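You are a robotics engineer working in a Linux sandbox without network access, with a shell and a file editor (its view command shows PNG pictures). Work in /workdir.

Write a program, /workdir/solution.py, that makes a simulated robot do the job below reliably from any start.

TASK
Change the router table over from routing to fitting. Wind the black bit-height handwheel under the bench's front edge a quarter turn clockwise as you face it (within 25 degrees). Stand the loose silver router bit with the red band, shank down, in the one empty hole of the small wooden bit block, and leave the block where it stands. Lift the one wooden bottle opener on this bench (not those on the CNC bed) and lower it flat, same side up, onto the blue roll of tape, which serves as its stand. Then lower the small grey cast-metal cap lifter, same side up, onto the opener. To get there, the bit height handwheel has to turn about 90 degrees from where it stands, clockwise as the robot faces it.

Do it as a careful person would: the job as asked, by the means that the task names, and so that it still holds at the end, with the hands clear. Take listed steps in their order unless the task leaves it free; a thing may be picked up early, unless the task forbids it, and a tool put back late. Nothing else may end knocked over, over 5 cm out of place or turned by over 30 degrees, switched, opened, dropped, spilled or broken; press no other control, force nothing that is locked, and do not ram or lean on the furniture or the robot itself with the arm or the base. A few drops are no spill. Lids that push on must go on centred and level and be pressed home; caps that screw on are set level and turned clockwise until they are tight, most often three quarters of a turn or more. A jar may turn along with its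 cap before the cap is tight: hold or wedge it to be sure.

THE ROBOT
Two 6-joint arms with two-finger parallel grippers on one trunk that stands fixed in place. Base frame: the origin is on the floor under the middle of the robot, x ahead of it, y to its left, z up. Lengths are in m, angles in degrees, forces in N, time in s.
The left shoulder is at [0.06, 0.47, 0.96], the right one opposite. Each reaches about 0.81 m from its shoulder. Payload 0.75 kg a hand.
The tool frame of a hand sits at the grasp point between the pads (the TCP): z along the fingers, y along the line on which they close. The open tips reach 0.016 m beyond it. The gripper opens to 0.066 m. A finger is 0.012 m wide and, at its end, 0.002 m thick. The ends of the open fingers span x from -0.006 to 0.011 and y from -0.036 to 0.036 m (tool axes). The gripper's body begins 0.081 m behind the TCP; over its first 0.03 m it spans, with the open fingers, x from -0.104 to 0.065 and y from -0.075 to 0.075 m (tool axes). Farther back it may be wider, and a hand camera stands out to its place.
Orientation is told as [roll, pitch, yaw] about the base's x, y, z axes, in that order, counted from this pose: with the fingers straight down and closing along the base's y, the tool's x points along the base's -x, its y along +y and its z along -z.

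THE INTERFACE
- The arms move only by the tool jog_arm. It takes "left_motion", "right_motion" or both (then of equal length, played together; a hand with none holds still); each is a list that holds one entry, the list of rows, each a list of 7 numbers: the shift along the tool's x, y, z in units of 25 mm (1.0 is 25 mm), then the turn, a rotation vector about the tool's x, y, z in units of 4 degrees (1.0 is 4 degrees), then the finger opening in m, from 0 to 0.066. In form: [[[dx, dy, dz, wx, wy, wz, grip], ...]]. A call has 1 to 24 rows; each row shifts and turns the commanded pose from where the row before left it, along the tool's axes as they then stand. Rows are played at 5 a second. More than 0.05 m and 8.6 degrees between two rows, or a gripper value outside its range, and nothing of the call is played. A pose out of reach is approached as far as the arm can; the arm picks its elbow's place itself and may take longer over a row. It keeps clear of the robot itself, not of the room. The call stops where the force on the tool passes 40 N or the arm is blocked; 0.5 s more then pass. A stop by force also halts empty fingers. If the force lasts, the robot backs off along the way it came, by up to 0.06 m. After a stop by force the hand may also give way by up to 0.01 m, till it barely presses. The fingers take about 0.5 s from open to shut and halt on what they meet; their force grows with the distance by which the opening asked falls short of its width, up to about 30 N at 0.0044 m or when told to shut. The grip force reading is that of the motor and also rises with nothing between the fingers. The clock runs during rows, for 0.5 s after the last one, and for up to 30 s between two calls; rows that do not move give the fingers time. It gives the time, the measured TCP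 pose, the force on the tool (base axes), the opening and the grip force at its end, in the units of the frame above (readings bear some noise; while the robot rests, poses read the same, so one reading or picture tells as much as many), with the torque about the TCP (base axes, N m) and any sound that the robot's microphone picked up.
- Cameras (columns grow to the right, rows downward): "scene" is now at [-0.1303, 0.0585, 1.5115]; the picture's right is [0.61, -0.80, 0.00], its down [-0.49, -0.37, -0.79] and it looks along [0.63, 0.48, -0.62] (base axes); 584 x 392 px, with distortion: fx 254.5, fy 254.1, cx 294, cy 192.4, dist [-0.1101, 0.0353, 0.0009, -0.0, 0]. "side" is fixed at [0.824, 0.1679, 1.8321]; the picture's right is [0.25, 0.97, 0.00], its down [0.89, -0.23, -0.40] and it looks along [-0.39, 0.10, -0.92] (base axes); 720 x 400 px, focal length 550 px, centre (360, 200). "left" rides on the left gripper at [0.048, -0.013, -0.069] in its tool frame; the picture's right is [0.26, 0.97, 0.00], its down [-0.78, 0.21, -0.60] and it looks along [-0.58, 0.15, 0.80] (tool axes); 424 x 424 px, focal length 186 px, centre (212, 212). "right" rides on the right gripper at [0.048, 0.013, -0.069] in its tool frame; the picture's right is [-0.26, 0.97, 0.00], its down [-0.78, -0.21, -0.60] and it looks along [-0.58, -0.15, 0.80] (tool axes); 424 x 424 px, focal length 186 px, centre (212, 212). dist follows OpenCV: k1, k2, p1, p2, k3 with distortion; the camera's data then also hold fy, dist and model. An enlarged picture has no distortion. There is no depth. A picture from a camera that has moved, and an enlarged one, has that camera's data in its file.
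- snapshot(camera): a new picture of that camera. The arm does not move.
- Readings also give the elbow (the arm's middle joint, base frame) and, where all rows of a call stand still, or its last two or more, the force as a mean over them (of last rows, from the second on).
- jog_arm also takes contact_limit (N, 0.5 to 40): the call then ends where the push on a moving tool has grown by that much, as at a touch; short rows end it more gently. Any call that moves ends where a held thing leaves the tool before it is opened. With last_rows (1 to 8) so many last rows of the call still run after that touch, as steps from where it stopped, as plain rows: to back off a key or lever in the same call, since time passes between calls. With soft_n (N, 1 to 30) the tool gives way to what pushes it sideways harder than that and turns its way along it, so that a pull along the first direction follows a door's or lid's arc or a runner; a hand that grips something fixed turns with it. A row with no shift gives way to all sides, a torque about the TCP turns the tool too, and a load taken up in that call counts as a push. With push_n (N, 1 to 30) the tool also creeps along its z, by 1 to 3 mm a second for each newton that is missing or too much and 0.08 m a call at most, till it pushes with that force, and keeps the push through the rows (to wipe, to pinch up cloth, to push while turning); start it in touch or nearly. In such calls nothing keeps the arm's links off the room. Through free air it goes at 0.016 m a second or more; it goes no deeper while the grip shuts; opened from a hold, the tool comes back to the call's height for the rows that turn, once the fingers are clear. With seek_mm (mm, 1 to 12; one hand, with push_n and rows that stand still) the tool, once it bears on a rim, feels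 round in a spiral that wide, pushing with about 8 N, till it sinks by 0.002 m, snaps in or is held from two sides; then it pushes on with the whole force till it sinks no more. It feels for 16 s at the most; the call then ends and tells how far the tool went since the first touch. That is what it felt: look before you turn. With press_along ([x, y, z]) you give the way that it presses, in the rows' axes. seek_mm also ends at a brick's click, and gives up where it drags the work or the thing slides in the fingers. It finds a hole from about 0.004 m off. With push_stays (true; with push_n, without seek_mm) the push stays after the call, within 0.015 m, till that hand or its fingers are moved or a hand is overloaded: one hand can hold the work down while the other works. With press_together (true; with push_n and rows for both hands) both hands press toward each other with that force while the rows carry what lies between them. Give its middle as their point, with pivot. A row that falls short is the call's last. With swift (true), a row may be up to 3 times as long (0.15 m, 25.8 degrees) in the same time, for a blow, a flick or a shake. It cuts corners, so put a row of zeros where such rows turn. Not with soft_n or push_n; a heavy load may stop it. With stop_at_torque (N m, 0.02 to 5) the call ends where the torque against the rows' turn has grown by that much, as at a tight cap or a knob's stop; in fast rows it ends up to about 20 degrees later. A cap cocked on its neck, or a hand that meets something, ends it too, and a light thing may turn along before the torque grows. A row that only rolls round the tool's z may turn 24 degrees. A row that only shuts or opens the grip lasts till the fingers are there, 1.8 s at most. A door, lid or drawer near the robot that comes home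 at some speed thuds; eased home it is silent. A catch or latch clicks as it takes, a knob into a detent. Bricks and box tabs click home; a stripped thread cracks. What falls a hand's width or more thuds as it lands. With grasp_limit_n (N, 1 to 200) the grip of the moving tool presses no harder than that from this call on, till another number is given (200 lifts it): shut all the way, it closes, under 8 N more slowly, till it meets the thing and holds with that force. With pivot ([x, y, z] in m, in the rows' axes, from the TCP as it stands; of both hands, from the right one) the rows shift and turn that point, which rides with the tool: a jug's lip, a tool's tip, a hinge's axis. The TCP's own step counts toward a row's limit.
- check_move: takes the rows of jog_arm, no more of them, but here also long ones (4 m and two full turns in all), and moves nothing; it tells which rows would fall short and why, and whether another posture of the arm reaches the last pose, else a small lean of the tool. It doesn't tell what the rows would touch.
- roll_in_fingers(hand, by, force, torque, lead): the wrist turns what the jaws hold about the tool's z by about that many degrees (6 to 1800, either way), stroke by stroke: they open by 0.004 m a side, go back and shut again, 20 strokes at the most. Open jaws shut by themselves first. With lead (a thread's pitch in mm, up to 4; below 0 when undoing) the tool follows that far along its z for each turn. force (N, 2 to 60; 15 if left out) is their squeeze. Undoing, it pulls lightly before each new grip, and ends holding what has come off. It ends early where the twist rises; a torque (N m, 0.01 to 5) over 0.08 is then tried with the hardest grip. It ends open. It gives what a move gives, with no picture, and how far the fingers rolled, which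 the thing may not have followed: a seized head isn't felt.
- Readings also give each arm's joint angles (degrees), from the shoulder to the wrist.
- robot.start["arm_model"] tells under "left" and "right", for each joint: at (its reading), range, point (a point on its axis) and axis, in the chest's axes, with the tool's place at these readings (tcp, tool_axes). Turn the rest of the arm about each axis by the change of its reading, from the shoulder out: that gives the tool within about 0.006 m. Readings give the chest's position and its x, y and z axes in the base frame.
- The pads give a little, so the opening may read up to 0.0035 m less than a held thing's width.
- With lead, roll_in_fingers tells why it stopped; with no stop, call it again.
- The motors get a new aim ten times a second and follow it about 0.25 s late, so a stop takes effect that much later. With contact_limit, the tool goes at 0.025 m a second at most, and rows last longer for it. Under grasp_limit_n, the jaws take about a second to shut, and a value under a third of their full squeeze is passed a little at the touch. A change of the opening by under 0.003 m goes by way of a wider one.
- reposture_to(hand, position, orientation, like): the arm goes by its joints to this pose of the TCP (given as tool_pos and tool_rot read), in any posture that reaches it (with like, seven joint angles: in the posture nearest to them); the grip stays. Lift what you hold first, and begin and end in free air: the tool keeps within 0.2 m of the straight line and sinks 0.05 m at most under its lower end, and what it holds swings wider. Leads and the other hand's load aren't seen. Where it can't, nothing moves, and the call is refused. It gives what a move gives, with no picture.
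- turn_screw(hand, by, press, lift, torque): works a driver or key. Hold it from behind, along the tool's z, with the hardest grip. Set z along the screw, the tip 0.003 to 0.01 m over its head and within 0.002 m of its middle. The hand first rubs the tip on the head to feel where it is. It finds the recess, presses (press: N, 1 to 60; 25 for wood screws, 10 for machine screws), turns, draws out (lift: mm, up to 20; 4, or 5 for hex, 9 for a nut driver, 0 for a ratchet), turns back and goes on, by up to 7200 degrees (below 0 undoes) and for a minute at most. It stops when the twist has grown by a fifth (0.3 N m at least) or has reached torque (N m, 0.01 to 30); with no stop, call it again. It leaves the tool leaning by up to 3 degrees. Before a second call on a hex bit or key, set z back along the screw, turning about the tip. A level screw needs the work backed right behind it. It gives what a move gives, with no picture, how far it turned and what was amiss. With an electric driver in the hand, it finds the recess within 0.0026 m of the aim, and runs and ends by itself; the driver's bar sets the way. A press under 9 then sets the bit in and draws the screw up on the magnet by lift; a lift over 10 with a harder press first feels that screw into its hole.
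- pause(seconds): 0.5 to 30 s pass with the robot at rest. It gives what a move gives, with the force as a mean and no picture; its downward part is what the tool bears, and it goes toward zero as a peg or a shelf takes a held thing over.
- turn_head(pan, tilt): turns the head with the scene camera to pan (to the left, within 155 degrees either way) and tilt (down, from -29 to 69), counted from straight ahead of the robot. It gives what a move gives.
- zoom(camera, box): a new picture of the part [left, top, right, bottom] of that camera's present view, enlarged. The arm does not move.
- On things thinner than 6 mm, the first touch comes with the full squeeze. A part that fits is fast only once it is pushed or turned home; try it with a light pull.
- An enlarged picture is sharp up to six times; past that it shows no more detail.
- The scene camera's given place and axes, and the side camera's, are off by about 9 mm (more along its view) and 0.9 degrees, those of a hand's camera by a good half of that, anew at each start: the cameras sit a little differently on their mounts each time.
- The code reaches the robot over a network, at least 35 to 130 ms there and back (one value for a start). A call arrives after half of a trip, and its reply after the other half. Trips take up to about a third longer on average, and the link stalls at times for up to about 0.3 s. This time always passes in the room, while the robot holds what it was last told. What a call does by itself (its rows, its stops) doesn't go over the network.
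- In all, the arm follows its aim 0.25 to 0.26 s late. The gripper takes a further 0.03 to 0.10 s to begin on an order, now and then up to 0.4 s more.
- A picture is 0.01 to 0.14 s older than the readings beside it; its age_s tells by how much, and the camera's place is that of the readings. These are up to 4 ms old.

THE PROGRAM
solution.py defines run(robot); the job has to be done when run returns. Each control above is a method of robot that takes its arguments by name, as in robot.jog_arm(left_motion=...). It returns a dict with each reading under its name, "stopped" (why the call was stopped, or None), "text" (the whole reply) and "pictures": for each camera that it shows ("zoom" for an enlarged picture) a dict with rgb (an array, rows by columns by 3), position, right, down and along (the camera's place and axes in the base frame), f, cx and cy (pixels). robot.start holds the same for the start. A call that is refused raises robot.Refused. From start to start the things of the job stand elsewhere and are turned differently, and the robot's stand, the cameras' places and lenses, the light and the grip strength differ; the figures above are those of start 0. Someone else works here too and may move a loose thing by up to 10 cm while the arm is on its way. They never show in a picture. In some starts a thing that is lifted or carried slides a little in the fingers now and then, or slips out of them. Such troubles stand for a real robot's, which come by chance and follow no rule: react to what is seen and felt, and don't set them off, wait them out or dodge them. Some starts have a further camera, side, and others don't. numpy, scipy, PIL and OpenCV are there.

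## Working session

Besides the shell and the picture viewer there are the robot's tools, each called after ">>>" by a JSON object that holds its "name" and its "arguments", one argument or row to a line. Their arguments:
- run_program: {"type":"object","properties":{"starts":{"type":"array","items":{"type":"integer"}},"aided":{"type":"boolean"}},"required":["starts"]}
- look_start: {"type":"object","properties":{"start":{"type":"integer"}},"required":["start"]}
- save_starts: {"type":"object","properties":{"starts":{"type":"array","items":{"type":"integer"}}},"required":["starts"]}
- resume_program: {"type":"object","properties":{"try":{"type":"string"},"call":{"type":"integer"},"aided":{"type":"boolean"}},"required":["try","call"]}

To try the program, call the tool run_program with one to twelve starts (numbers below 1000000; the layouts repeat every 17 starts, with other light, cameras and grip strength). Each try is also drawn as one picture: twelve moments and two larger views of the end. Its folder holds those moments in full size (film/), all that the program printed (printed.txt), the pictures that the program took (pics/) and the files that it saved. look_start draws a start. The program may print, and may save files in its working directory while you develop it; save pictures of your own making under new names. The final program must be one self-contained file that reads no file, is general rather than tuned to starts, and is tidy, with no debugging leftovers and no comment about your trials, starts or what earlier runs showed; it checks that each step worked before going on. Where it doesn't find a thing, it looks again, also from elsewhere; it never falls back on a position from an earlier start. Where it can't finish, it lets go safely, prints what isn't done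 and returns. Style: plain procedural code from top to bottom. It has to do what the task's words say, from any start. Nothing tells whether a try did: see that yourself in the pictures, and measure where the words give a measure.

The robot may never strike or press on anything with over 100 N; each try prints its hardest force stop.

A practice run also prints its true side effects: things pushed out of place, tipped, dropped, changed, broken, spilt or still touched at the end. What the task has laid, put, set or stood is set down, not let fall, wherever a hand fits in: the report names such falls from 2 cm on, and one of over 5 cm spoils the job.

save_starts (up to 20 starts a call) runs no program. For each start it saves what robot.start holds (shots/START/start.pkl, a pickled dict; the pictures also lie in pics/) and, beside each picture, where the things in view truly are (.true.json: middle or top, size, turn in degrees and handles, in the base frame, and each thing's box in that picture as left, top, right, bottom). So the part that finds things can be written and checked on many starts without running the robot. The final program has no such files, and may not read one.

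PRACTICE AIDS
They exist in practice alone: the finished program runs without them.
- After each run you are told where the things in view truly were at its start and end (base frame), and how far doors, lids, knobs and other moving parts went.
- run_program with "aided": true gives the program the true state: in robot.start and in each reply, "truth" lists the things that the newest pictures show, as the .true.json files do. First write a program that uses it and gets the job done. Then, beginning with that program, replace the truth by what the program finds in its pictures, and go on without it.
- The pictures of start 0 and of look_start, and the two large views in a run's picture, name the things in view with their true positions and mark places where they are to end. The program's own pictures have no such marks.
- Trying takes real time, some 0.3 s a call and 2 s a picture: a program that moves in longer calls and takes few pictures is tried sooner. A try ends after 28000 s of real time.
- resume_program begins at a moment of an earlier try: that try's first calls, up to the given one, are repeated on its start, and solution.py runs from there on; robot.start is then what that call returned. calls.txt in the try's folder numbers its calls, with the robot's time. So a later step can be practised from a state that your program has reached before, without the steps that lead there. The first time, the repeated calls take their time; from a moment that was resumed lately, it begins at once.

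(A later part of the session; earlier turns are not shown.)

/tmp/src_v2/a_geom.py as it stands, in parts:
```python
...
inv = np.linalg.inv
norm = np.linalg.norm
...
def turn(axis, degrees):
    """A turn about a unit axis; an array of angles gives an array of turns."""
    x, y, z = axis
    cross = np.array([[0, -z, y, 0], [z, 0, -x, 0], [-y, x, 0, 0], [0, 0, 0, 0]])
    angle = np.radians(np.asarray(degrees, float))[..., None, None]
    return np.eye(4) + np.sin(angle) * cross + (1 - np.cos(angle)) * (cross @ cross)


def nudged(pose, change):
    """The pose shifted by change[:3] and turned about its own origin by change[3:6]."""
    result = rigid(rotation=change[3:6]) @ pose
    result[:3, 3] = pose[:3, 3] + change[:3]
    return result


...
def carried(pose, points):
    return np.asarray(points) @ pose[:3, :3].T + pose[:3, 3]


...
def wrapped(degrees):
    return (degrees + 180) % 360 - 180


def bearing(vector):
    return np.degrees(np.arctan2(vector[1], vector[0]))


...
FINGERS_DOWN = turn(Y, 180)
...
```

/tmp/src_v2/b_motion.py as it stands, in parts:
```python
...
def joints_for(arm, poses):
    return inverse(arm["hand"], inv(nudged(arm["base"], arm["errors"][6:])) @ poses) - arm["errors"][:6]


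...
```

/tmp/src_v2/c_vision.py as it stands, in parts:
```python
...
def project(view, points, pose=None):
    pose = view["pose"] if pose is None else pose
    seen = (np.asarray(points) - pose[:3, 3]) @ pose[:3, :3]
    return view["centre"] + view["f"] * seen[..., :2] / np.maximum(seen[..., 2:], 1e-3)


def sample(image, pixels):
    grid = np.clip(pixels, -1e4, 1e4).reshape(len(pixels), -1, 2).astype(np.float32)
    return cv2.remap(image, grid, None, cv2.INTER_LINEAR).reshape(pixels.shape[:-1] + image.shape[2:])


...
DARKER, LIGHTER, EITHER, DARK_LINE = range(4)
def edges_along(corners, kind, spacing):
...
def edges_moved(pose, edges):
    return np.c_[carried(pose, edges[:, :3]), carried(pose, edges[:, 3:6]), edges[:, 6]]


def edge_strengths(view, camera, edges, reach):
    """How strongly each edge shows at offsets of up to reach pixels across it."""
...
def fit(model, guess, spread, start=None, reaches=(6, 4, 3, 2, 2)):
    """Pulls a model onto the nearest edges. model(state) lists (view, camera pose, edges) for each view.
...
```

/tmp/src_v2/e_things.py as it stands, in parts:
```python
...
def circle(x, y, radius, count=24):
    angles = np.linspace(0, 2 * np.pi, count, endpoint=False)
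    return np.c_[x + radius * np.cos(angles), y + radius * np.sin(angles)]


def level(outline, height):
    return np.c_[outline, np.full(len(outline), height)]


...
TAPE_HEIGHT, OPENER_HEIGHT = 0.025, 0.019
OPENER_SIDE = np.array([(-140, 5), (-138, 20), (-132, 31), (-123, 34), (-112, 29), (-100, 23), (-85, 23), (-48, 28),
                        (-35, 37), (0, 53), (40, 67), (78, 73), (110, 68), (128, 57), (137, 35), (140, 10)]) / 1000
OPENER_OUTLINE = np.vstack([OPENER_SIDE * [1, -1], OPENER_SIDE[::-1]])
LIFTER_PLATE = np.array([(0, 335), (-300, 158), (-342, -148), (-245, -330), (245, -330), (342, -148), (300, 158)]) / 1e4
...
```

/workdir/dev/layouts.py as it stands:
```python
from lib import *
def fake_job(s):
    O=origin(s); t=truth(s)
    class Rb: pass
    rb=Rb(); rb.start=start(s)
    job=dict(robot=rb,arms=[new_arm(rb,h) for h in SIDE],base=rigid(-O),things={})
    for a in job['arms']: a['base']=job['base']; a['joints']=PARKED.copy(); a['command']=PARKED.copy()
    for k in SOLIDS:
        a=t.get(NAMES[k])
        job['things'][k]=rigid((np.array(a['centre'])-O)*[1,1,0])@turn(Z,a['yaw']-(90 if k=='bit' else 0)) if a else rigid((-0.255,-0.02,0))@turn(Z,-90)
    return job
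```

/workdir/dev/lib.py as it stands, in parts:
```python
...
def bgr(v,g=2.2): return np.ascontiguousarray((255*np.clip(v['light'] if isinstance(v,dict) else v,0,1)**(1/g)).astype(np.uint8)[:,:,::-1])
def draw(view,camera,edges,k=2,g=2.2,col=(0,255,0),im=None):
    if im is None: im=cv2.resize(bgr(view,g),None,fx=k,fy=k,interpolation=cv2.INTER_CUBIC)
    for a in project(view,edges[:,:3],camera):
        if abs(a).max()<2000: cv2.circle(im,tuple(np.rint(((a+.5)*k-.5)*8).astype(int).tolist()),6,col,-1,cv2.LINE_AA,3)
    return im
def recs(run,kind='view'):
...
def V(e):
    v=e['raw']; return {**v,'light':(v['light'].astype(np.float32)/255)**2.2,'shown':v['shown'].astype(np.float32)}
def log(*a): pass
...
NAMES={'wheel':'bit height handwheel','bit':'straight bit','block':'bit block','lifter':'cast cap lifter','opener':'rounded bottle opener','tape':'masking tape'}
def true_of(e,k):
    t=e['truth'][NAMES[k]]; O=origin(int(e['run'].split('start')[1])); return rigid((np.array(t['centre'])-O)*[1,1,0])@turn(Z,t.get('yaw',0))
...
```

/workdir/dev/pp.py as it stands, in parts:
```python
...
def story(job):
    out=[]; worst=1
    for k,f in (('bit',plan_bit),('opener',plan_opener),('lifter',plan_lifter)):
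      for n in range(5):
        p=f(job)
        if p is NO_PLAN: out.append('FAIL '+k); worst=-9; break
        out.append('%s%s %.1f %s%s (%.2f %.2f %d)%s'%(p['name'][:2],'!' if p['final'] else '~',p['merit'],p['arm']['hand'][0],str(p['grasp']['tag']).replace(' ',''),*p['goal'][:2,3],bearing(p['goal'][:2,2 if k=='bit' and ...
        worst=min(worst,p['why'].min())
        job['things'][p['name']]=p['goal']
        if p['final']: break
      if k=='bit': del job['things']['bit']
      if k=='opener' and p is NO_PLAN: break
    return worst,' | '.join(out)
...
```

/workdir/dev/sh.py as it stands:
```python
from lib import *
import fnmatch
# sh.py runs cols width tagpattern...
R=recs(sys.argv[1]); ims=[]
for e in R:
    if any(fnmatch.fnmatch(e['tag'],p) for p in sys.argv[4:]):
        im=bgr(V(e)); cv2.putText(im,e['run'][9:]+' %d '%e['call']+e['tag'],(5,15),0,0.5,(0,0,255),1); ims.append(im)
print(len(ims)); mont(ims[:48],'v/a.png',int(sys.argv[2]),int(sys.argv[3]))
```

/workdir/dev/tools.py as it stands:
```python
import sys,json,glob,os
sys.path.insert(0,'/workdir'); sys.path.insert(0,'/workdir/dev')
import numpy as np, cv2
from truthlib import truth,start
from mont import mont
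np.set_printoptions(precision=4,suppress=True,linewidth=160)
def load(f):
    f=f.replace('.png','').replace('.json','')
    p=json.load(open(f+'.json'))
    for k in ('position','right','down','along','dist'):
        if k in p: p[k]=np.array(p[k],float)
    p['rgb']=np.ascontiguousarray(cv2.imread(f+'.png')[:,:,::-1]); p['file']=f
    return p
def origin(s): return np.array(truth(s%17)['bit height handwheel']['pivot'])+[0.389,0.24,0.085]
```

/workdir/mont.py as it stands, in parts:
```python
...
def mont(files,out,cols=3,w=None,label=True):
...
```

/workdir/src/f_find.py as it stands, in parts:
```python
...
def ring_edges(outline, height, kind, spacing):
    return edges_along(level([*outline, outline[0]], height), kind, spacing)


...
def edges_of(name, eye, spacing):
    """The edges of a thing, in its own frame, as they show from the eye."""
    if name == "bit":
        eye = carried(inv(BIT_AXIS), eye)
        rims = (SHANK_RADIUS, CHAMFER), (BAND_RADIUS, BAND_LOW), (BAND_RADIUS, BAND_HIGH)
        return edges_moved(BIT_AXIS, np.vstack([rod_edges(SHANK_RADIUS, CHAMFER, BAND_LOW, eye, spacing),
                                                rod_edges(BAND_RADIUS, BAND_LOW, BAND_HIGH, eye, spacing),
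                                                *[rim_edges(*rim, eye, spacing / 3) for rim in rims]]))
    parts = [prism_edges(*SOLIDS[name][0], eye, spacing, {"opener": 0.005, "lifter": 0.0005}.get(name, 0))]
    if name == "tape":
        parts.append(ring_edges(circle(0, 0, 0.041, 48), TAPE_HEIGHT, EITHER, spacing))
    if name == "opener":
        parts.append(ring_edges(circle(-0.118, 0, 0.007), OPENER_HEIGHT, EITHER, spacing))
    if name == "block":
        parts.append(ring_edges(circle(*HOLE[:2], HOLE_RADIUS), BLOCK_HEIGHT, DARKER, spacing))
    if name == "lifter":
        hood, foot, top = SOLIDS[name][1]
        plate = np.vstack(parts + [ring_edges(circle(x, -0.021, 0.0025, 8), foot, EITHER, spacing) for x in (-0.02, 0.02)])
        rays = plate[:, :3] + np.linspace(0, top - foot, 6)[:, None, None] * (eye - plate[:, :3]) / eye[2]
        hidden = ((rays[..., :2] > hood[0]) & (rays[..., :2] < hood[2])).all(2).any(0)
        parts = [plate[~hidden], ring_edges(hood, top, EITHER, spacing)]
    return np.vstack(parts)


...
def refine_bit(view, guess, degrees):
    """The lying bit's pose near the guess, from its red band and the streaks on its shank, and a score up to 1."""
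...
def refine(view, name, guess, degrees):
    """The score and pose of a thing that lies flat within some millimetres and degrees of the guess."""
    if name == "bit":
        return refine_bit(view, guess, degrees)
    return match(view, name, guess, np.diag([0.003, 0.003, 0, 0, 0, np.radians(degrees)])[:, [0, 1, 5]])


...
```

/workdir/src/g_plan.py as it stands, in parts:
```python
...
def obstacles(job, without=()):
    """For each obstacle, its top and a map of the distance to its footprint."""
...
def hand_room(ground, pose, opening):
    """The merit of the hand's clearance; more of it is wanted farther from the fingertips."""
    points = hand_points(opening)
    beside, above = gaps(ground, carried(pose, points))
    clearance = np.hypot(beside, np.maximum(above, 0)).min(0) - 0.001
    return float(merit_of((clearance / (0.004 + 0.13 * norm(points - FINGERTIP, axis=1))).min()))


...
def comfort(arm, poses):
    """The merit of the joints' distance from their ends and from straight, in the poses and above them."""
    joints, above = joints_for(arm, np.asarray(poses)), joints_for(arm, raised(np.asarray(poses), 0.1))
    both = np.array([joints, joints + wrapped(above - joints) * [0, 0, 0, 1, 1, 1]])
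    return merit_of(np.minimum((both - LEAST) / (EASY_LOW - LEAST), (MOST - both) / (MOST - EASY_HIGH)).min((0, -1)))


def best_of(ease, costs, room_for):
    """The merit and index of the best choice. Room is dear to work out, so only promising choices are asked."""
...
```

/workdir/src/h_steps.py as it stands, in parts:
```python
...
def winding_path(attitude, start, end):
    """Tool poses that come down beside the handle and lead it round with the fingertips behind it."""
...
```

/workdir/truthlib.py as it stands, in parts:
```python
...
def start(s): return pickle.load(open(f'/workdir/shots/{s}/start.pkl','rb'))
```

```bash
cd /workdir && cat > dev/t.py <<'E'
from lib import *
R=[e for e in recs('021_start9') if e['tag'] in('load bit','sight','confirm bit') and 48<e['call']<108]
ims=[]
for e in R:
    v=V(e); im=bgr(v)
    if e['tag']=='load bit': T=e['pose']; im=draw(v,v['pose'],edges_moved(T,edges_of('bit',carried(inv(T),v['pose'][:3,3]),0.002)),1)
    cv2.putText(im,str(e['call'])+e['tag'],(5,15),0,0.5,(0,0,255),1); ims.append(im)
mont(ims,'v/a.png',4,400)
E
python3 dev/t.py; sed -n '/PLAN bit True/,/support/p' runs/021_start9/log.txt | head -16 | cut -c1-200;  sed -n '/PLAN opener/,$p' runs/021_start11/log.txt | grep "PLAN\|gripped\|lifted\|things\|match opener" | cut -c1-200
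```

```text
  78  106.4 PLAN bit True 0.9197 right (0, 24, 0) [-0.2525 -0.0526  0.0469] 50 [0.94 0.99 1.  ]
  80  115.7   move right [-0.3481  0.019   0.0615] miss [ 0.2269 -1.0424 -0.0501] [0. 0. 0.]
  81  115.7   look right 87 1.0 [ 0.6513 -0.1365  0.0153] [-0.016  -0.1134 -0.0226]
  82  115.7   refine bit 0.8217 34.4 [-0.0376 -1.    ] -105.5 0
  83  118.2   move right [-0.345   0.017   0.0305] miss [-0.0344 -1.0711  0.1599] [0. 0. 0.]
  84  120.2   move right [-0.345   0.017   0.0165] miss [-1.0804 -0.1606  0.7055] [0. 0. 0.]
  85  122.0 gripped bit 0.0053 22.8
  86  124.0   move right [-0.3457  0.0166  0.0325] miss [ 0.1495 -0.7019 -0.448 ] [0. 0. 0.]
  88  124.0   match bit 0.52 1.0 [ 0.7311 -0.4437  5.9153] [ 9.8055 -2.7706  0.2304]
  88  124.0 lifted bit 0.0053 0.1782
  91  134.3   match block 0.91 1.0 [-0.0117 -0.0382  0.    ] [0.     0.     0.0833]
  91  134.3 support moved [ 0.0359 -0.0342  0.    ]
 298  324.4 PLAN bit True 0.9685 right (0, 24, 0) [-0.2483 -0.0545  0.0469] 42 [1.   0.99 1.  ]
 301  336.4   move right [-0.3287  0.0704  0.0615] miss [-0.2347  2.379  -3.4812] [ 0.0956  0.4008 -0.5997]
 302  336.4   look right 70 0.8154 [-0.125  -0.9633 -0.4589] [-0.0483  0.2895 -0.5065]
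 303  336.4   refine bit 0.7375 34.24 [0.2122 2.3417] 75.0 0
 136  194.2 PLAN opener True 0.6385 left (0, -28, 0) [-0.2075  0.3223  0.025 ] 29 [1.   0.79 1.  ]
 140  203.4   match opener 0.56 1.0 [0.0939 1.4137 0.    ] [0.     0.     0.0119]
 145  213.4 gripped opener 0.05 28.6
 148  215.8   match opener 0.34 1.0 [  3.8844  -5.0137 -15.1277] [-5.8985 -0.8984 -1.7196]
 148  215.8 lifted opener 0.0 0.4451
 152  219.7   match opener 0.82 1.0 [ 0.0229 -3.9324  0.    ] [0.     0.     0.5945]
 158  227.1 things {'tape': (-0.1883, 0.333, 0.0, 1), 'opener': (-0.3607, 0.3368, 0.0, 90), 'lifter': (-0.2796, 0.1355, 0.0, -160), 'block': (-0.255, -0.0197, 0.0, -90)} missing []
 158  227.1 PLAN opener True 0.6385 left (0, -28, 0) [-0.2074  0.3221  0.025 ] 30 [1.   0.79 1.  ]
 162  235.3   match opener 0.49 1.0 [-0.7098  0.5832  0.    ] [0.     0.     0.2377]
 164  235.3   match opener 0.76 1.0 [0.0445 0.0455 0.    ] [0.     0.     0.0346]
 169  242.3 things {'tape': (-0.1883, 0.333, 0.0, 0), 'opener': (-0.3607, 0.3368, 0.0, 90), 'lifter': (-0.2796, 0.1355, 0.0, -160), 'block': (-0.2551, -0.0197, 0.0, -90)} missing []
 169  242.3 PLAN opener True 0.6385 left (0, -28, 0) [-0.2074  0.3221  0.025 ] 30 [1.   0.79 1.  ]
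 173  250.6   match opener 0.44 1.0 [-1.0909  0.2468  0.    ] [0.     0.     0.2899]
 175  250.6   match opener 0.77 1.0 [-0.0626 -0.0685  0.    ] [0.     0.     0.0298]
 180  257.5 things {'tape': (-0.1883, 0.333, 0.0, 0), 'opener': (-0.3608, 0.3368, 0.0, 90), 'lifter': (-0.2796, 0.1355, 0.0, -160), 'block': (-0.255, -0.0196, 0.0, -90)} missing []
 180  257.5 PLAN opener True 0.6385 left (0, -28, 0) [-0.2074  0.3221  0.025 ] 30 [1.   0.79 1.  ]
 184  265.7   match opener 0.5 1.0 [-0.6718  0.2071  0.    ] [0.     0.     0.0821]
 187  272.0 gripped opener 0.05 28.6
 190  274.4   match opener 0.77 1.0 [-0.9958 -2.5249 -1.1166] [ 0.0026 -0.1807  0.5045]
 190  274.4 lifted opener 0.05 0.4716
 196  279.4   match opener 0.74 1.0 [-0.4657 -0.5073  0.2276] [-0.2605 -0.0345  0.119 ]
 202  287.6   match opener 0.55 1.0 [ 2.4738 -0.4919  0.    ] [ 0.      0.     -0.7209]
 209  294.6 things {'tape': (-0.1883, 0.333, 0.0, 0), 'opener': (-0.2049, 0.3216, 0.025, 29), 'lifter': (-0.2797, 0.1355, 0.0, -160), 'block': (-0.255, -0.0197, 0.0, -90)} missing ['tape']
 211  294.6   match opener 0.78 1.0 [-1.0122 -0.6782  0.    ] [0.     0.     0.0044]
 215  294.6 things {'tape': (-0.1883, 0.333, 0.0, 0), 'opener': (-0.2059, 0.3209, 0.025, 29), 'lifter': (-0.2796, 0.1355, 0.0, -160), 'block': (-0.255, -0.0197, 0.0, -90)} missing ['tape']
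 215  294.6 PLAN lifter True 0.7167 left (180, -40, 0) [-0.1963  0.3263  0.044 ] -160 [1. 1. 1.]
 224  312.9 gripped lifter 0.0192 29.0
 227  314.9 lifted lifter 0.0192 1.9179
 229  319.5   match opener 0.64 1.0 [0.2936 0.3058 0.    ] [ 0.      0.     -0.0335]
 238  327.5   match opener 0.63 1.0 [-0.9983 -0.6691  0.    ] [0.     0.     0.1125]
 245  335.1 things {'tape': (-0.1883, 0.333, 0.0, 0), 'opener': (-0.2066, 0.3206, 0.025, 29), 'lifter': (-0.1903, 0.3276, 0.044, -161), 'block': (-0.255, -0.0196, 0.0, -90)} missing ['tape']
```

View /workdir/v/a.png

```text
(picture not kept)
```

```bash
cd /workdir && ls runs/021_start13/pics runs/021_start13/film | tr '\n' ' ' | sed 's/[0-9]*_[a-z]*\.\(true\.\)\?json//g'; echo; grep -h "gripped bit" runs/02[01]*/log.txt | awk '{print $5,$6}' | sort | tr '\n' ';'; echo; grep -h "plan wheel" runs/0*/log.txt | awk '{$1="";$2="";print}' | sort | uniq -c | sort -k4 | head -40; python3 dev/sh.py 021_start13 4 420 wheel
```

```text
runs/021_start13/film: 00_0s.png 01_14s.png 02_18s.png 03_30s.png 04_45s.png 05_58s.png 06_64s.png 07_79s.png 08_93s.png 09_107s.png 10_120s.png 11_128s.png  runs/021_start13/pics:  000_left.png  000_right.png  000_scene.png  000_side.png  009_scene.png  011_scene.png  012_zoom.png  013_zoom.png  014_zoom.png  015_zoom.png  016_zoom.png  017_zoom.png  018_zoom.png  019_zoom.png  020_zoom.png  021_zoom.png  022_zoom.png  024_zoom.png  025_zoom.png  026_zoom.png  027_zoom.png  028_zoom.png  031_zoom.png  033_zoom.png  034_right.png  037_right.png  039_right.png  052_zoom.png  055_right.png  069_zoom.png  071_right.png  088_zoom.png 
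0.0053 22.8;0.008 28.5;0.008 29.0;0.008 32.6;0.008 32.9;0.008 33.1;0.008 33.1;0.008 33.1;0.008 33.4;0.0081 29.7;0.0081 29.9;0.0081 30.0;0.0081 30.0;0.0081 30.1;0.0081 30.3;0.0081 30.3;0.0081 32.1;0.0081 32.5;0.0081 32.5;0.0081 32.7;0.0081 33.0;0.0081 33.8;0.0082 22.6;0.0082 22.8;0.0082 23.0;0.0082 23.0;0.0082 23.2;0.0082 23.7;0.0082 23.8;0.0082 23.9;0.0082 24.1;0.0082 24.6;0.0082 27.8;0.0082 28.0;0.0082 28.2;0.0082 28.3;0.0082 28.5;0.0082 29.0;0.0082 29.0;0.0082 29.1;0.0082 29.1;0.0082 32.7;0.0082 32.9;0.0082 33.1;0.0082 33.1;0.0082 33.2;0.0083 22.9;
      1   plan wheel -0.0018 (np.int64(1), array([ 30, -10, 0]))
      1   plan wheel -0.0078 (np.int64(1), array([ 30, -10, 0]))
      1   plan wheel -inf None
      1   plan wheel 0.1258 (np.int64(1), array([ 30, -10, 0]))
      1   plan wheel 0.2302 (np.int64(1), array([-10, 0, 180]))
      1   plan wheel 0.3096 (np.int64(1), array([ 0, 0, 180]))
      2   plan wheel 0.5461 (np.int64(1), array([-20, -15, 0]))
      1   plan wheel 0.8789 (np.int64(1), array([-10, -20, 0]))
      1   plan wheel 0.8833 (np.int64(0), array([-10, -35, 180]))
      2   plan wheel 0.8833 (np.int64(1), array([-20, -20, 0]))
      1   plan wheel 0.8851 (np.int64(1), array([-10, -20, 90]))
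      2   plan wheel 0.95 (np.int64(0), array([-10, -15, 180]))
      5   plan wheel 0.95 (np.int64(1), array([-10, -15, 180]))
4
```

View /workdir/runs/021_start13/film.png

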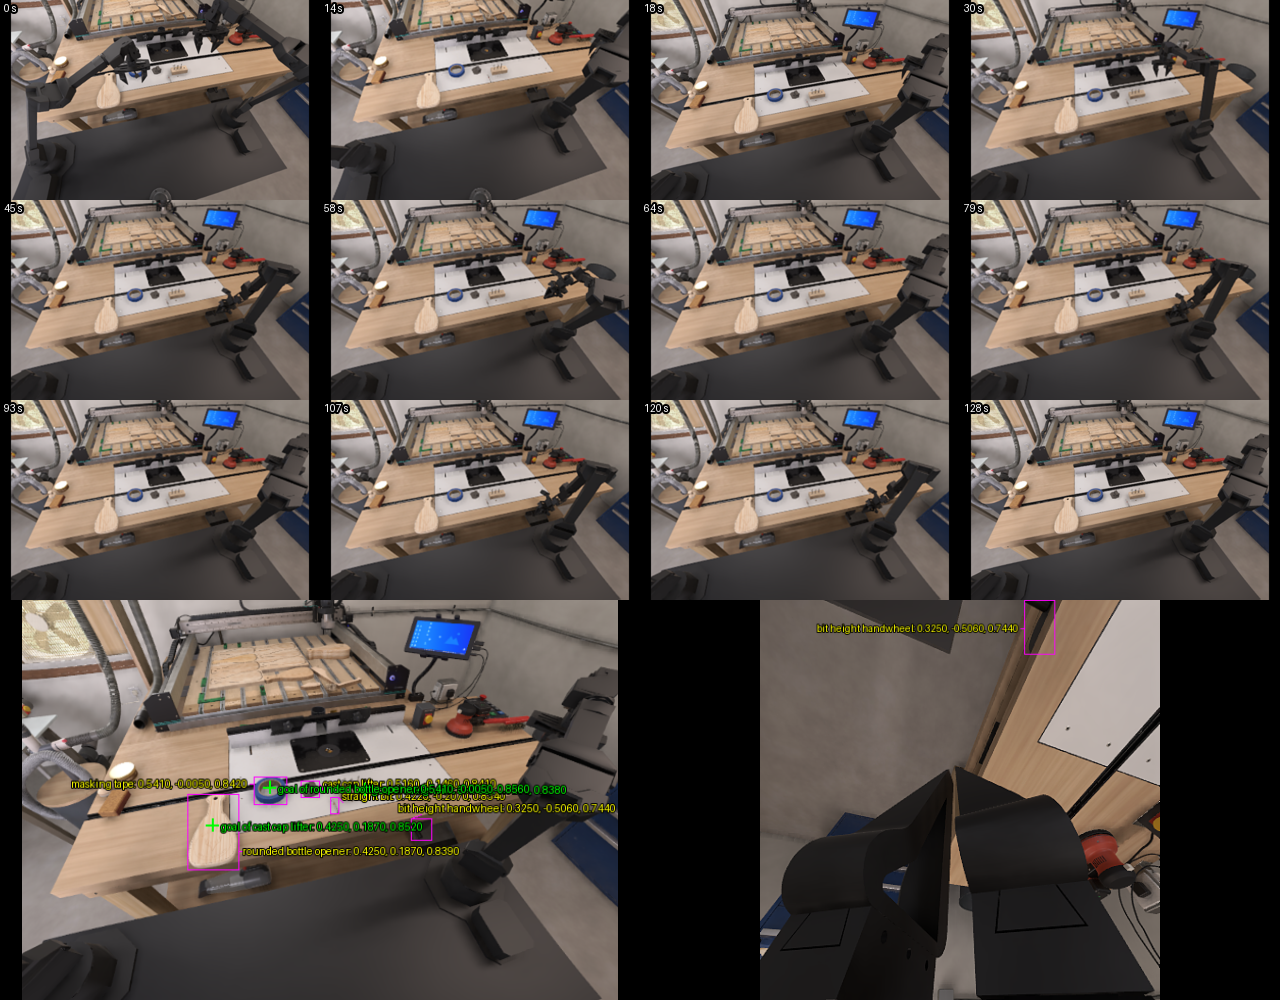

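```bash
cd /workdir && cat > dev/t.py <<'E'
from layouts import *
seen=set()
for s in range(17):
    job=fake_job(s); key=tuple(job['base'][:2,3].round(2))
    if key in seen: continue
    seen.add(key); ground=obstacles(job)
    angles = np.array(list(itertools.product(range(-30, 11, 10), range(-40, 11, 5), range(0, 360, 15))))
    paths = np.array([winding_path(turn(X, roll) @ turn(Y, lean) @ turn(Z, yaw) @ FINGERS_DOWN, 0, 92) for roll, lean, yaw in angles])
    ease = np.array([comfort(arm, paths).min(1) for arm in job["arms"]])
    costs = abs(angles[:, 0] + 10) / 200 + abs(angles[:, 1]) / 300 + (angles[:, 2] % 90 > 0) / 10
    f=lambda _, i: min(hand_room(ground, pose, 0.004) for pose in paths[i, 1::5])
    m,ix=best_of(ease,costs,f)
    J=joints_for(job['arms'][ix[0]],paths[ix[1]])
    print(s,np.array(key),round(m,2),ix[0],angles[ix[1]],'ease %.2f room %.2f'%(ease[ix],f(*ix)),J.min(0).round(),J.max(0).round())
E
python3 dev/t.py; grep -l "plan wheel" runs/*/log.txt | while read f; do echo $f $(grep -m1 "plan wheel" $f | cut -c24-); done | grep "start\(3\|5\|6\|13\|16\)/"; python3 -c "
import pickle;s=pickle.load(open('shots/13/start.pkl','rb'));print([j['range'] for j in s['arm_model']['right']['joints']] if 'joints' in s['arm_model']['right'] else s['arm_model']['right'])"
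```

```text
0 [-0.88 -0.28] 0.95 0 [-10 -15 180] ease 1.00 room 1.00 [  50.   36.   70.   -9.   37. -123.] [  53.   50.   87.   -8.   43. -120.]
1 [-0.88 -0.08] 0.95 1 [-10 -15 180] ease 1.00 room 1.00 [  45.   37.   84.  -25.   46. -120.] [  51.   41.   96.  -21.   58. -119.]
2 [-0.82  0.07] 0.88 1 [-20 -20   0] ease 1.00 room 1.00 [ 38.  21. 119. -52.  36.  73.] [ 48.  26. 127. -39.  48.  79.]
3 [-0.73  0.07] 0.49 1 [-20 -15   0] ease 0.78 room 0.59 [ 50.  14. 129. -44.  37.  79.] [ 59.  20. 139. -30.  51.  86.]
4 [-0.82 -0.03] 0.95 1 [-10 -15 180] ease 1.00 room 1.00 [  45.   26.  104.  -30.   38. -114.] [  52.   31.  114.  -24.   50. -113.]
6 [-0.73 -0.03] 0.62 1 [-10 -15   0] ease 1.00 room 0.67 [ 57.  19. 117. -32.  35.  79.] [ 64.  25. 128. -24.  49.  83.]
9 [-0.92  0.57] 0.95 1 [-10 -15 180] ease 1.00 room 1.00 [-42.  32.  82.   2.  33. 133.] [-38.  44.  95.   5.  37. 139.]
11 [-0.92 -0.23] 0.88 0 [-10 -35 270] ease 1.00 room 1.00 [ 55.  45.  52. -42.  36.  -8.] [ 58.  62.  77. -36.  44.  -1.]
13 [-0.73  0.27] -0.32 1 [  0  -5 195] ease -0.15 room -0.15 [-19.  -6. 150.   1.  17. 141.] [ -5.   9. 152.   5.  30. 159.]
14 [-0.78  0.02] 0.9 1 [-10 -20  90] ease 0.97 room 1.00 [ 48.  16. 124. -48.  29. -10.] [ 56.  23. 132. -34.  42.  -1.]
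16 [-0.68  0.02] -0.06 1 [  0   0 180] ease 0.61 room -0.01 [  47.    7.  133.    0.   25. -133.] [  54.   14.  142.    0.   40. -126.]
runs/016_start13/log.txt 0.2302 (np.int64(1), array([-10, 0, 180]))
runs/016_start16/log.txt 0.3096 (np.int64(1), array([ 0, 0, 180]))
runs/016_start3/log.txt 0.5461 (np.int64(1), array([-20, -15, 0]))
runs/020_start3/log.txt 0.5461 (np.int64(1), array([-20, -15, 0]))
runs/020_start6/log.txt 0.8789 (np.int64(1), array([-10, -20, 0]))
runs/021_start13/log.txt 0.1258 (np.int64(1), array([ 30, -10, 0]))
{'at': [26.57, -12.59, 0.0, 92.81, -0.07, 100.36, 26.44], 'range': [[-175.0, 175.0], [-104.0, 70.0], [0.0, 0.0], [2.0, 178.0], [-175.0, 175.0], [-105.0, 126.0], [-175.0, 175.0]], 'point': [[0.06, -0.47, -0.048], [0.06, -0.47, 0.0], [0.06, -0.47, 0.0], [0.0535, -0.4733, 0.3058], [0.2298, -0.3851, 0.3397], [0.3179, -0.341, 0.3567], [0.317, -0.3416, 0.252]], 'axis': [[0.0, 0.0, 1.0], [-0.4473, 0.8944, 0.0], [0.0, 0.0, 0.0], [-0.4473, 0.8944, 0.0], [0.8814, 0.4408, 0.1699], [-0.4472, 0.8945, -0.0012], [-0.0084, -0.0055, -1.0]], 'slides': [False, False, False, False, False, False, False], 'tcp': [0.3163, -0.3421, 0.157], 'tool_axes': [[-1.0, -0.0014, 0.0076], [-0.0014, 1.0, -0.0055], [-0.0076, -0.0055, -1.0]]}
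```

```bash
cd /workdir && cat > dev/b3.py <<'E'
from lib import *
import lib
R=[e for e in recs('0[12]*') if e['tag'] in ('confirm bit','seek bit') and NAMES['bit'] in e.get('truth',{})]
print(len(R))
def mk(half,lo,hi,mode,eps=2e-4):
  def st(view, axis):
    eye = carried(inv(axis), view["pose"][:3, 3])
    strip = (np.arange(-half, half+1e-6, 0.0004)[:, None] * np.cross(Z, eye) / norm(eye[:2]) + np.linspace(lo, hi, 30)[:, None, None] * Z)
    pixels = project(view, carried(axis, strip))
    shown = sample(view["shown"], pixels).min(1) > 0.99
    if shown.sum() < 20: return 0
    logs = np.log(sample(view["light"], pixels[shown]).mean(2) + 0.02)
    slopes = gaussian_filter1d(gaussian_filter1d(logs, 1, axis=1, order=1), 0.7, axis=0)
    if mode==0: return (slopes.mean(0) ** 2).mean() / ((slopes ** 2).mean() + eps)
    m=slopes.mean(0)
    if mode==1:
        a=2*(slopes*m).mean(1)/((slopes**2).mean(1)+(m**2).mean()+2*eps)
        return np.sort(a)[:len(a)//3].mean()
    if mode==2:
        a=2*(slopes*m).mean(1)/((slopes**2).mean(1)+(m**2).mean()+2*eps)
        return np.sort(a)[:len(a)//5].mean()
  return st
for nm,st in (('old',mk(0.0042,0.005,0.031,0)),('full',mk(0.0042,0.002,0.033,0)),('inner',mk(0.003,0.002,0.033,0)),('in1',mk(0.003,0.002,0.033,1)),('in2',mk(0.003,0.002,0.033,2)),('mid1',mk(0.0036,0.002,0.033,1)),('in1b',mk(0.0026,0.002,0.032,1))):
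    res=[]
    for e in R:
        T=true_of(e,'bit')@turn(Z,-90)
        if e['truth'][NAMES['bit']]['centre'][2]>0.837: continue
        got=[]
        def spy(v,ax): s=st(v,ax); got.append((s,bearing(ax[:2,2]))); return s
        lib.streakiness=spy
        lib.refine_bit(V(e),T,60)
        if not got: continue
        g=np.array(got); d=abs(wrapped(g[:,1]-bearing(T[:2,0])))
        res.append((g[d<8,0].max(),g[d>20,0].max(),d[d<8][g[d<8,0].argmax()],e['run'][:3]+e['run'][9:]+':%d'%e['call']))
    a=np.array([r[:3] for r in res])
    print(nm,len(a),'true',[(round(r[0],2).item(),r[3]) for r in sorted(res)[:4]],'wrong',np.sort(a[:,1])[-4:].round(2),'yaw',np.percentile(a[:,2],(50,90,100)).round(1))
E
time python3 dev/b3.py
```

```text
176
old 155 true [(0.0, '0176:31'), (0.0, '0206:53'), (0.44, '0206:67'), (0.63, '0201:73')] wrong [0.87 0.9  0.92 0.93] yaw [4.5 5.  7.5]
full 155 true [(0.0, '0176:31'), (0.0, '0206:53'), (0.37, '0206:67'), (0.52, '0204:54')] wrong [0.82 0.83 0.87 0.91] yaw [4.5 5.  7.5]
inner 155 true [(0.0, '0176:31'), (0.0, '0206:53'), (0.39, '0206:67'), (0.43, '0201:73')] wrong [0.77 0.81 0.84 0.92] yaw [4.5 5.  7.5]
in1 155 true [(-0.04, '0206:67'), (0.0, '0206:53'), (0.0, '0176:31'), (0.28, '0201:73')] wrong [0.6  0.71 0.71 0.89] yaw [4.5 5.  7.5]
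in2 155 true [(-0.11, '0206:67'), (0.0, '0206:53'), (0.0, '0176:31'), (0.13, '0201:73')] wrong [0.56 0.58 0.6  0.85] yaw [4.5 5.  7.5]
mid1 155 true [(0.0, '0206:53'), (0.0, '0176:31'), (0.01, '0206:67'), (0.31, '0201:73')] wrong [0.67 0.7  0.76 0.91] yaw [4.5 5.  7.5]
in1b 155 true [(-0.04, '0206:67'), (0.0, '0206:53'), (0.0, '0176:31'), (0.2, '0201:73')] wrong [0.61 0.62 0.71 0.81] yaw [4.5 5.  7.5]
real	6m50.254s
user	6m38.391s
sys	0m3.020s
```

```bash
cd /workdir && cat > dev/t.py <<'E'
from lib import *
R=[e for e in recs('021_start11') if e['tag'] in('confirm opener',) and e['call'] in (140,173,175,202,238)]
ims=[]
for e in R:
    v=V(e); sc,T=refine(v,'opener',e['guess'],3); eye=carried(inv(T),v['pose'][:3,3])
    ed=edges_moved(T,edges_of('opener',eye,5*norm(eye)/v['f']))
    _,o,st=edge_strengths(v,v['pose'],ed,2); ok=np.nan_to_num(st[:,2:-2]).max(1)>0.02
    im=draw(v,v['pose'],ed[ok],2); im=draw(v,v['pose'],ed[~ok&np.isfinite(st[:,4])],2,col=(0,0,255),im=im)
    cv2.putText(im,'%d %.2f'%(e['call'],sc),(5,25),0,1,(0,0,255),2); ims.append(im)
mont(ims,'v/a.png',3,560)
E
python3 dev/t.py
```

```text
(no output)
```

View /workdir/v/a.png

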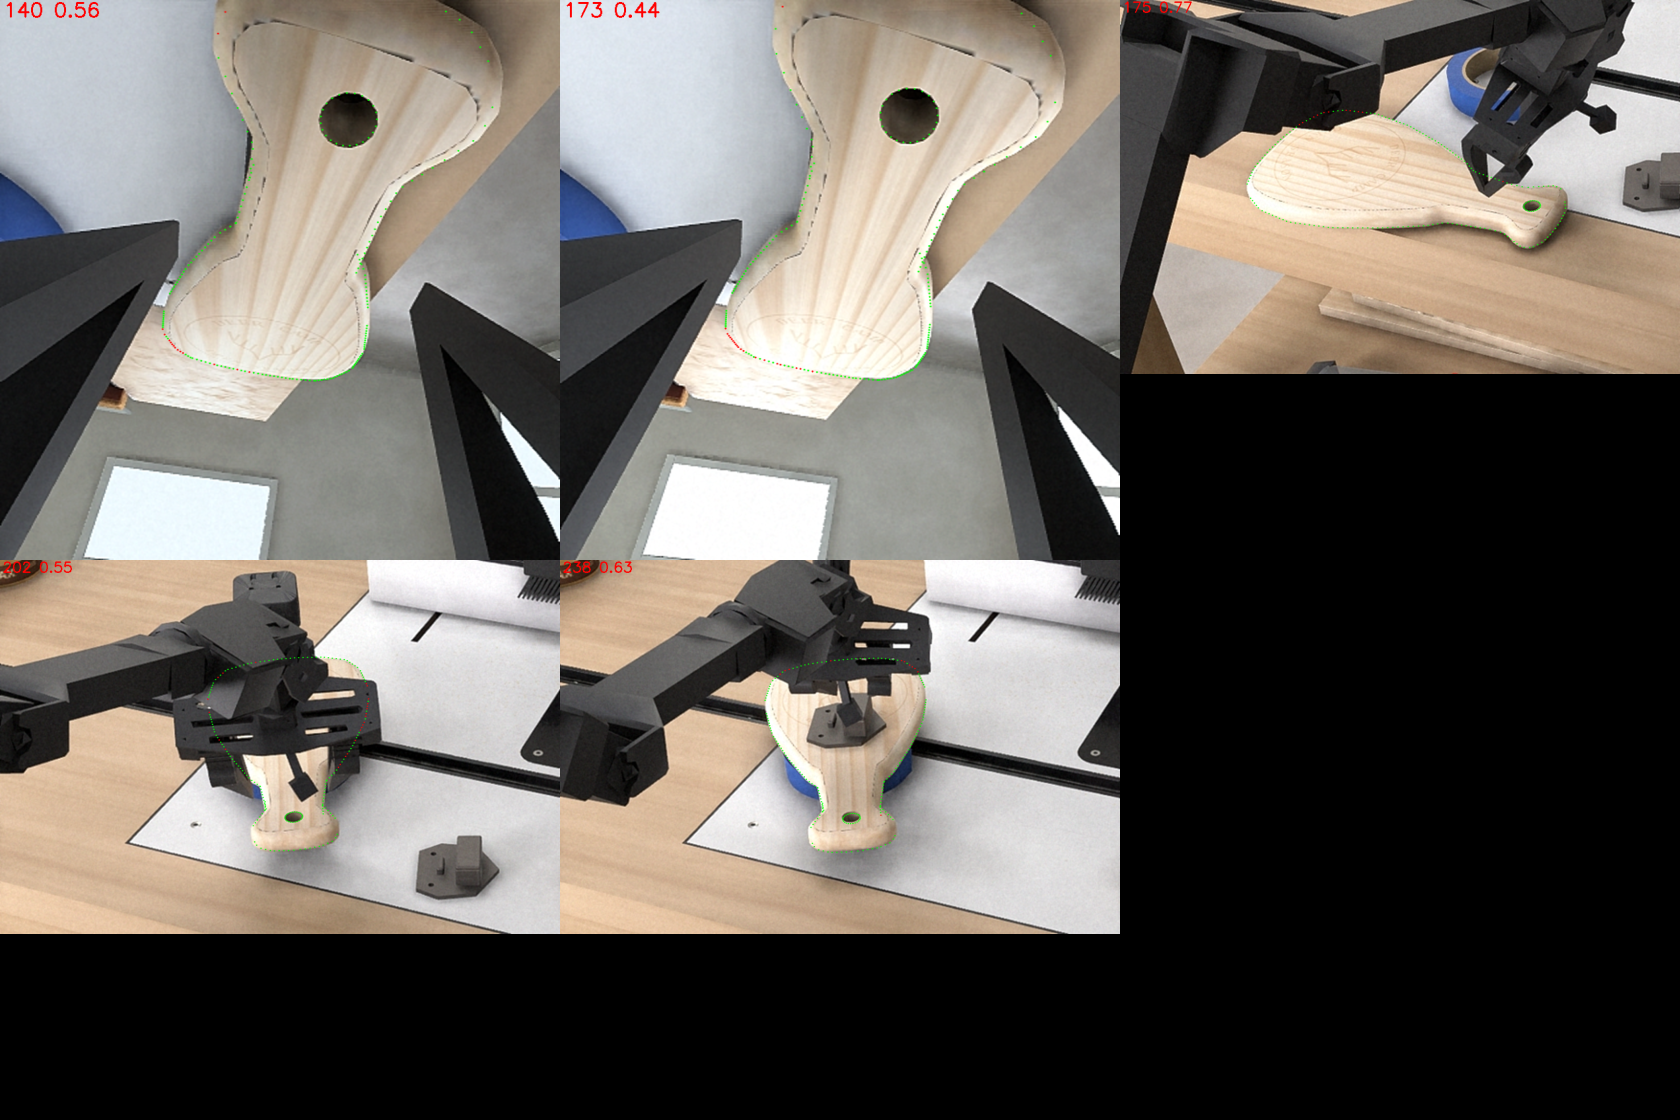

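```bash
cd /workdir && cat > dev/o2.py <<'E'
from lib import *
import lib
from scipy.optimize import least_squares
R=[e for e in recs('02*') if e['tag'] in('confirm opener','load opener')]
D=[]; seen=set()
for e in R:
    v=V(e); hand=v['camera']!='scene'
    if not hand:
        k=(e['run'],tuple(e['guess'][:3,3].round(2)))
        if k in seen: continue
    sc,T=(e['score'],e['pose']) if 'score' in e else refine(v,'opener',e['guess'],3)
    if sc>(0.42 if hand else 0.7):
        D.append([v,T,hand,'score' in e])
        if not hand: seen.add(k)
print(len(D),sum(d[2] for d in D))
side=OPENER_SIDE.copy(); extra=np.array([0.005,-0.118,0.007])
def E(side,extra,eye,counts):
    o=np.vstack([side*[1,-1],side[::-1]]); rows=[]
    for a,b,n in zip(o,np.roll(o,-1,0),counts): rows.append(edges_along(level([a,b],OPENER_HEIGHT),EITHER,norm(b-a)/n))
    ring=np.vstack(rows); rounding=extra[0]
    outward, sight = np.cross(ring[:, 3:6] - ring[:, :3], Z) / 1e-4, eye - ring[:, :3]
    slant = np.arctan2((sight * outward).sum(1), sight[:, 2])[:, None]
    drop = rounding * (1 - abs(np.sin(slant)))
    shift = np.where(slant > 0, -OPENER_HEIGHT + drop, -drop) * Z - rounding * (1 - np.cos(slant)) * outward
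    return np.vstack([ring + np.c_[shift, shift, np.zeros(len(ring))],ring_edges(circle(extra[1],0,extra[2]),OPENER_HEIGHT,EITHER,1)])
for it in range(5):
    o=np.vstack([side*[1,-1],side[::-1]]); counts=np.maximum(1,np.rint(norm(np.roll(o,-1,0)-o,axis=1)/0.003)).astype(int)
    n=side.size+3; H=np.eye(n)/0.002**2; g=np.zeros(n); qs=[]
    for d in D:
        v,T,hand,free=d; eye=carried(inv(T),v['pose'][:3,3]); ed=E(side,extra,eye,counts)
        sp=np.diag([.003,.003,.002,.02,.02,.03]) if free else np.diag([.003,.003,.0007,.003,.003,.03])
        ch,q,_=fit(lambda c:[(v,v['pose'],edges_moved(nudged(T,c),ed))],np.zeros(6),sp,None,(4,3,2)); T=d[1]=nudged(T,ch); qs.append(q)
        w=edges_moved(T,ed); reach=7 if hand else 3
        ac,off,st=edge_strengths(v,v['pose'],w,reach); st=np.nan_to_num(st); m=st*np.exp(-(off/reach)**2); ok=st.max(1)>0.03; miss=off[m.argmax(1)]
        p0=project(v,w[:,:3]); J=[]
        for k in range(n):
            dx=np.zeros(n); dx[k]=1e-5
            J.append(((project(v,carried(T,E(side+dx[:-3].reshape(-1,2),extra+dx[-3:],eye,counts)[:,:3]))-p0)*ac).sum(1)/1e-5)
        J=np.clip(np.array(J).T,-8000,8000); pix=norm(w[:,:3]-v['pose'][:3,3],axis=1)/v['f']; sig=np.hypot(0.6,0.0003/pix)
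        W=ok/sig**2/(1+(miss/sig/2)**2)*(1 if hand else 0.3)*0.2
        H+=J.T@(J*W[:,None]); g+=J.T@(W*miss)
    dx=np.linalg.solve(H,g); side=side+dx[:-3].reshape(-1,2); extra=extra+dx[-3:]
    qs=np.array(qs); h=np.array([d[2] for d in D]); print(it,qs[h].mean(),qs[h].min(),qs[~h].mean(),extra)
print([tuple(r) for r in (side*1e4).round().astype(int).tolist()])
E
time OMP_NUM_THREADS=1 timeout 500 python3 dev/o2.py
```

```text
34 19
0 0.7001347622458768 0.5783132530120482 0.8218045112781955 [ 0.0054 -0.1179  0.0071]
1 0.8171176860772583 0.7338709677419355 0.87985347985348 [ 0.0056 -0.1178  0.0071]
2 0.8557869811142939 0.7394957983193278 0.8931846344485749 [ 0.0056 -0.1178  0.0071]
3 0.8825728363214008 0.79296875 0.8978102189781022 [ 0.0057 -0.1177  0.0071]
4 0.8945189496234099 0.7936507936507936 0.9000000000000001 [ 0.0058 -0.1177  0.0071]
[(-1397, 87), (-1382, 229), (-1325, 325), (-1223, 339), (-1159, 312), (-1023, 227), (-905, 231), (-521, 271), (-362, 382), (54, 559), (418, 676), (770, 722), (1109, 681), (1284, 580), (1372, 379), (1400, 102)]
real	0m30.590s
user	0m23.307s
sys	0m2.137s
```

```bash
cd /workdir && cat > dev/b4.py <<'E'
from lib import *
import lib
D=[]
for run in sorted(glob.glob('runs/0[12]*/rec.pkl')):
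  for e in recs(run.split('/')[1]):
    if e['tag'] in ('confirm bit','seek bit') and NAMES['bit'] in e.get('truth',{}) and e['truth'][NAMES['bit']]['centre'][2]<0.837:
        T=true_of(e,'bit')@turn(Z,-86); got=[]
        def spy(view,axis):
            if round(2*bearing(axis[:2,2]))%4: return 0
            eye = carried(inv(axis), view["pose"][:3, 3])
            strip = (np.arange(-15,16)[:, None]*0.0004 * np.cross(Z, eye) / norm(eye[:2]) + np.arange(-6,71)[:, None, None]*0.001 * Z)
            px = project(view, carried(axis, strip)); got.append((wrapped(bearing(axis[:2,2])-bearing(T[:2,0])),sample(view['light'],px).mean(2).astype(np.float16),sample(view['shown'],px).min(1)>0.99)); return 0
        lib.streakiness=spy; lib.refine_bit(V(e),T,60)
        if got: D.append((e['run'][:3]+'_'+e['run'][9:]+':%d'%e['call']+e['raw']['camera'][0],*[np.array(x) for x in zip(*got)]))
pickle.dump(D,open('/tmp/bits.pkl','wb')); print(len(D))
E
time OMP_NUM_THREADS=1 timeout 500 python3 dev/b4.py
```

```text
155
real	0m30.577s
user	0m27.408s
sys	0m0.969s
```

```bash
cd /workdir && python3 - <<'E'
p='/workdir/src/e_things.py'; s=open(p).read()
a=s.index('OPENER_SIDE ='); b=s.index('OPENER_OUTLINE =')
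s=s[:a]+'''OPENER_SIDE = np.array([(-1397, 87), (-1382, 229), (-1325, 325), (-1223, 339), (-1159, 312), (-1023, 227), (-905, 231),
                        (-521, 271), (-362, 382), (54, 559), (418, 676), (770, 722), (1109, 681), (1284, 580),
                        (1372, 379), (1400, 102)]) / 1e4
'''+s[b:]
open(p,'w').write(s)
p='/workdir/src/f_find.py'; s=open(p).read()
s=s.replace('{"opener": 0.005,','{"opener": 0.0058,').replace('circle(-0.118, 0, 0.007)','circle(-0.1177, 0, 0.0071)')
open(p,'w').write(s)
E
cat > dev/b5.py <<'E'
from lib import *
D=pickle.load(open('/tmp/bits.pkl','rb'))
def sc(L,shown,half,lo,hi,q,eps=2e-4):
    logs=np.log(L[:,lo+6:hi+7,15-half:16+half].astype(np.float32)+0.02)
    s=gaussian_filter1d(gaussian_filter1d(logs,1,axis=2,order=1),0.7,axis=1); m=s.mean(1,keepdims=True)
    a=2*(s*m).mean(2)/((s**2).mean(2)+(m**2).mean(2)+2*eps)
    return np.sort(a,1)[:,:a.shape[1]//q].mean(1)
def report(nm,f,show=False):
    res=[]
    for tag,d,L,sh in D:
        s=f(L,sh); t=abs(d)<9; w=abs(d)>20; i=np.flatnonzero(t)[s[t].argmax()]; k=np.flatnonzero(w)[s[w].argmax()]
        res.append((s[i],s[k],tag,d[k],L[i],L[k]))
    a=np.array([r[:2] for r in res]); print(nm,'true',np.sort(a[:,0])[:12].round(2),'wrong',np.sort(a[:,1])[-6:].round(2),'flips',(a[:,1]>a[:,0]).sum())
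    if show:
        ims=[]
        for r in sorted(res,key=lambda r:r[0])[:10]+sorted(res,key=lambda r:-r[1])[:6]:
            im=cv2.resize(np.uint8(255*np.hstack([r[4],r[5]]).astype(float).clip(0,1)**.45),None,fx=3,fy=5); im=cv2.cvtColor(im,cv2.COLOR_GRAY2BGR)
            cv2.putText(im,r[2],(2,14),0,.5,(0,0,255)); cv2.putText(im,'%.2f %.2f %d'%(r[0],r[1],r[3]),(2,30),0,.5,(0,0,255)); ims.append(im)
        mont(ims,'v/a.png',8,186)
for half in (6,7,8):
  for q in (3,5): report((half,q),lambda L,sh: sc(L,sh,half,2,32,q),(half,q)==(7,5))
E
python3 dev/b5.py
```

```text
(6, 3) true [-0.06  0.    0.    0.15  0.2   0.36  0.54  0.56  0.63  0.66  0.67  0.68] wrong [0.57 0.58 0.59 0.6  0.69 0.8 ] flips 6
(6, 5) true [-0.17  0.    0.    0.    0.09  0.12  0.27  0.33  0.45  0.58  0.59  0.61] wrong [0.52 0.52 0.56 0.56 0.66 0.73] flips 7
(7, 3) true [-0.04  0.    0.01  0.11  0.22  0.4   0.43  0.58  0.66  0.66  0.67  0.7 ] wrong [0.56 0.6  0.6  0.68 0.8  0.83] flips 6
(7, 5) true [-0.11  0.    0.    0.    0.09  0.14  0.18  0.37  0.54  0.57  0.6   0.61] wrong [0.52 0.53 0.54 0.64 0.73 0.8 ] flips 7
(8, 3) true [-0.01  0.01  0.02  0.12  0.23  0.4   0.45  0.58  0.6   0.68  0.72  0.73] wrong [0.58 0.59 0.61 0.64 0.79 0.94] flips 5
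(8, 5) true [-0.08  0.    0.    0.    0.08  0.16  0.19  0.37  0.5   0.54  0.6   0.65] wrong [0.55 0.55 0.56 0.6  0.72 0.91] flips 7
```

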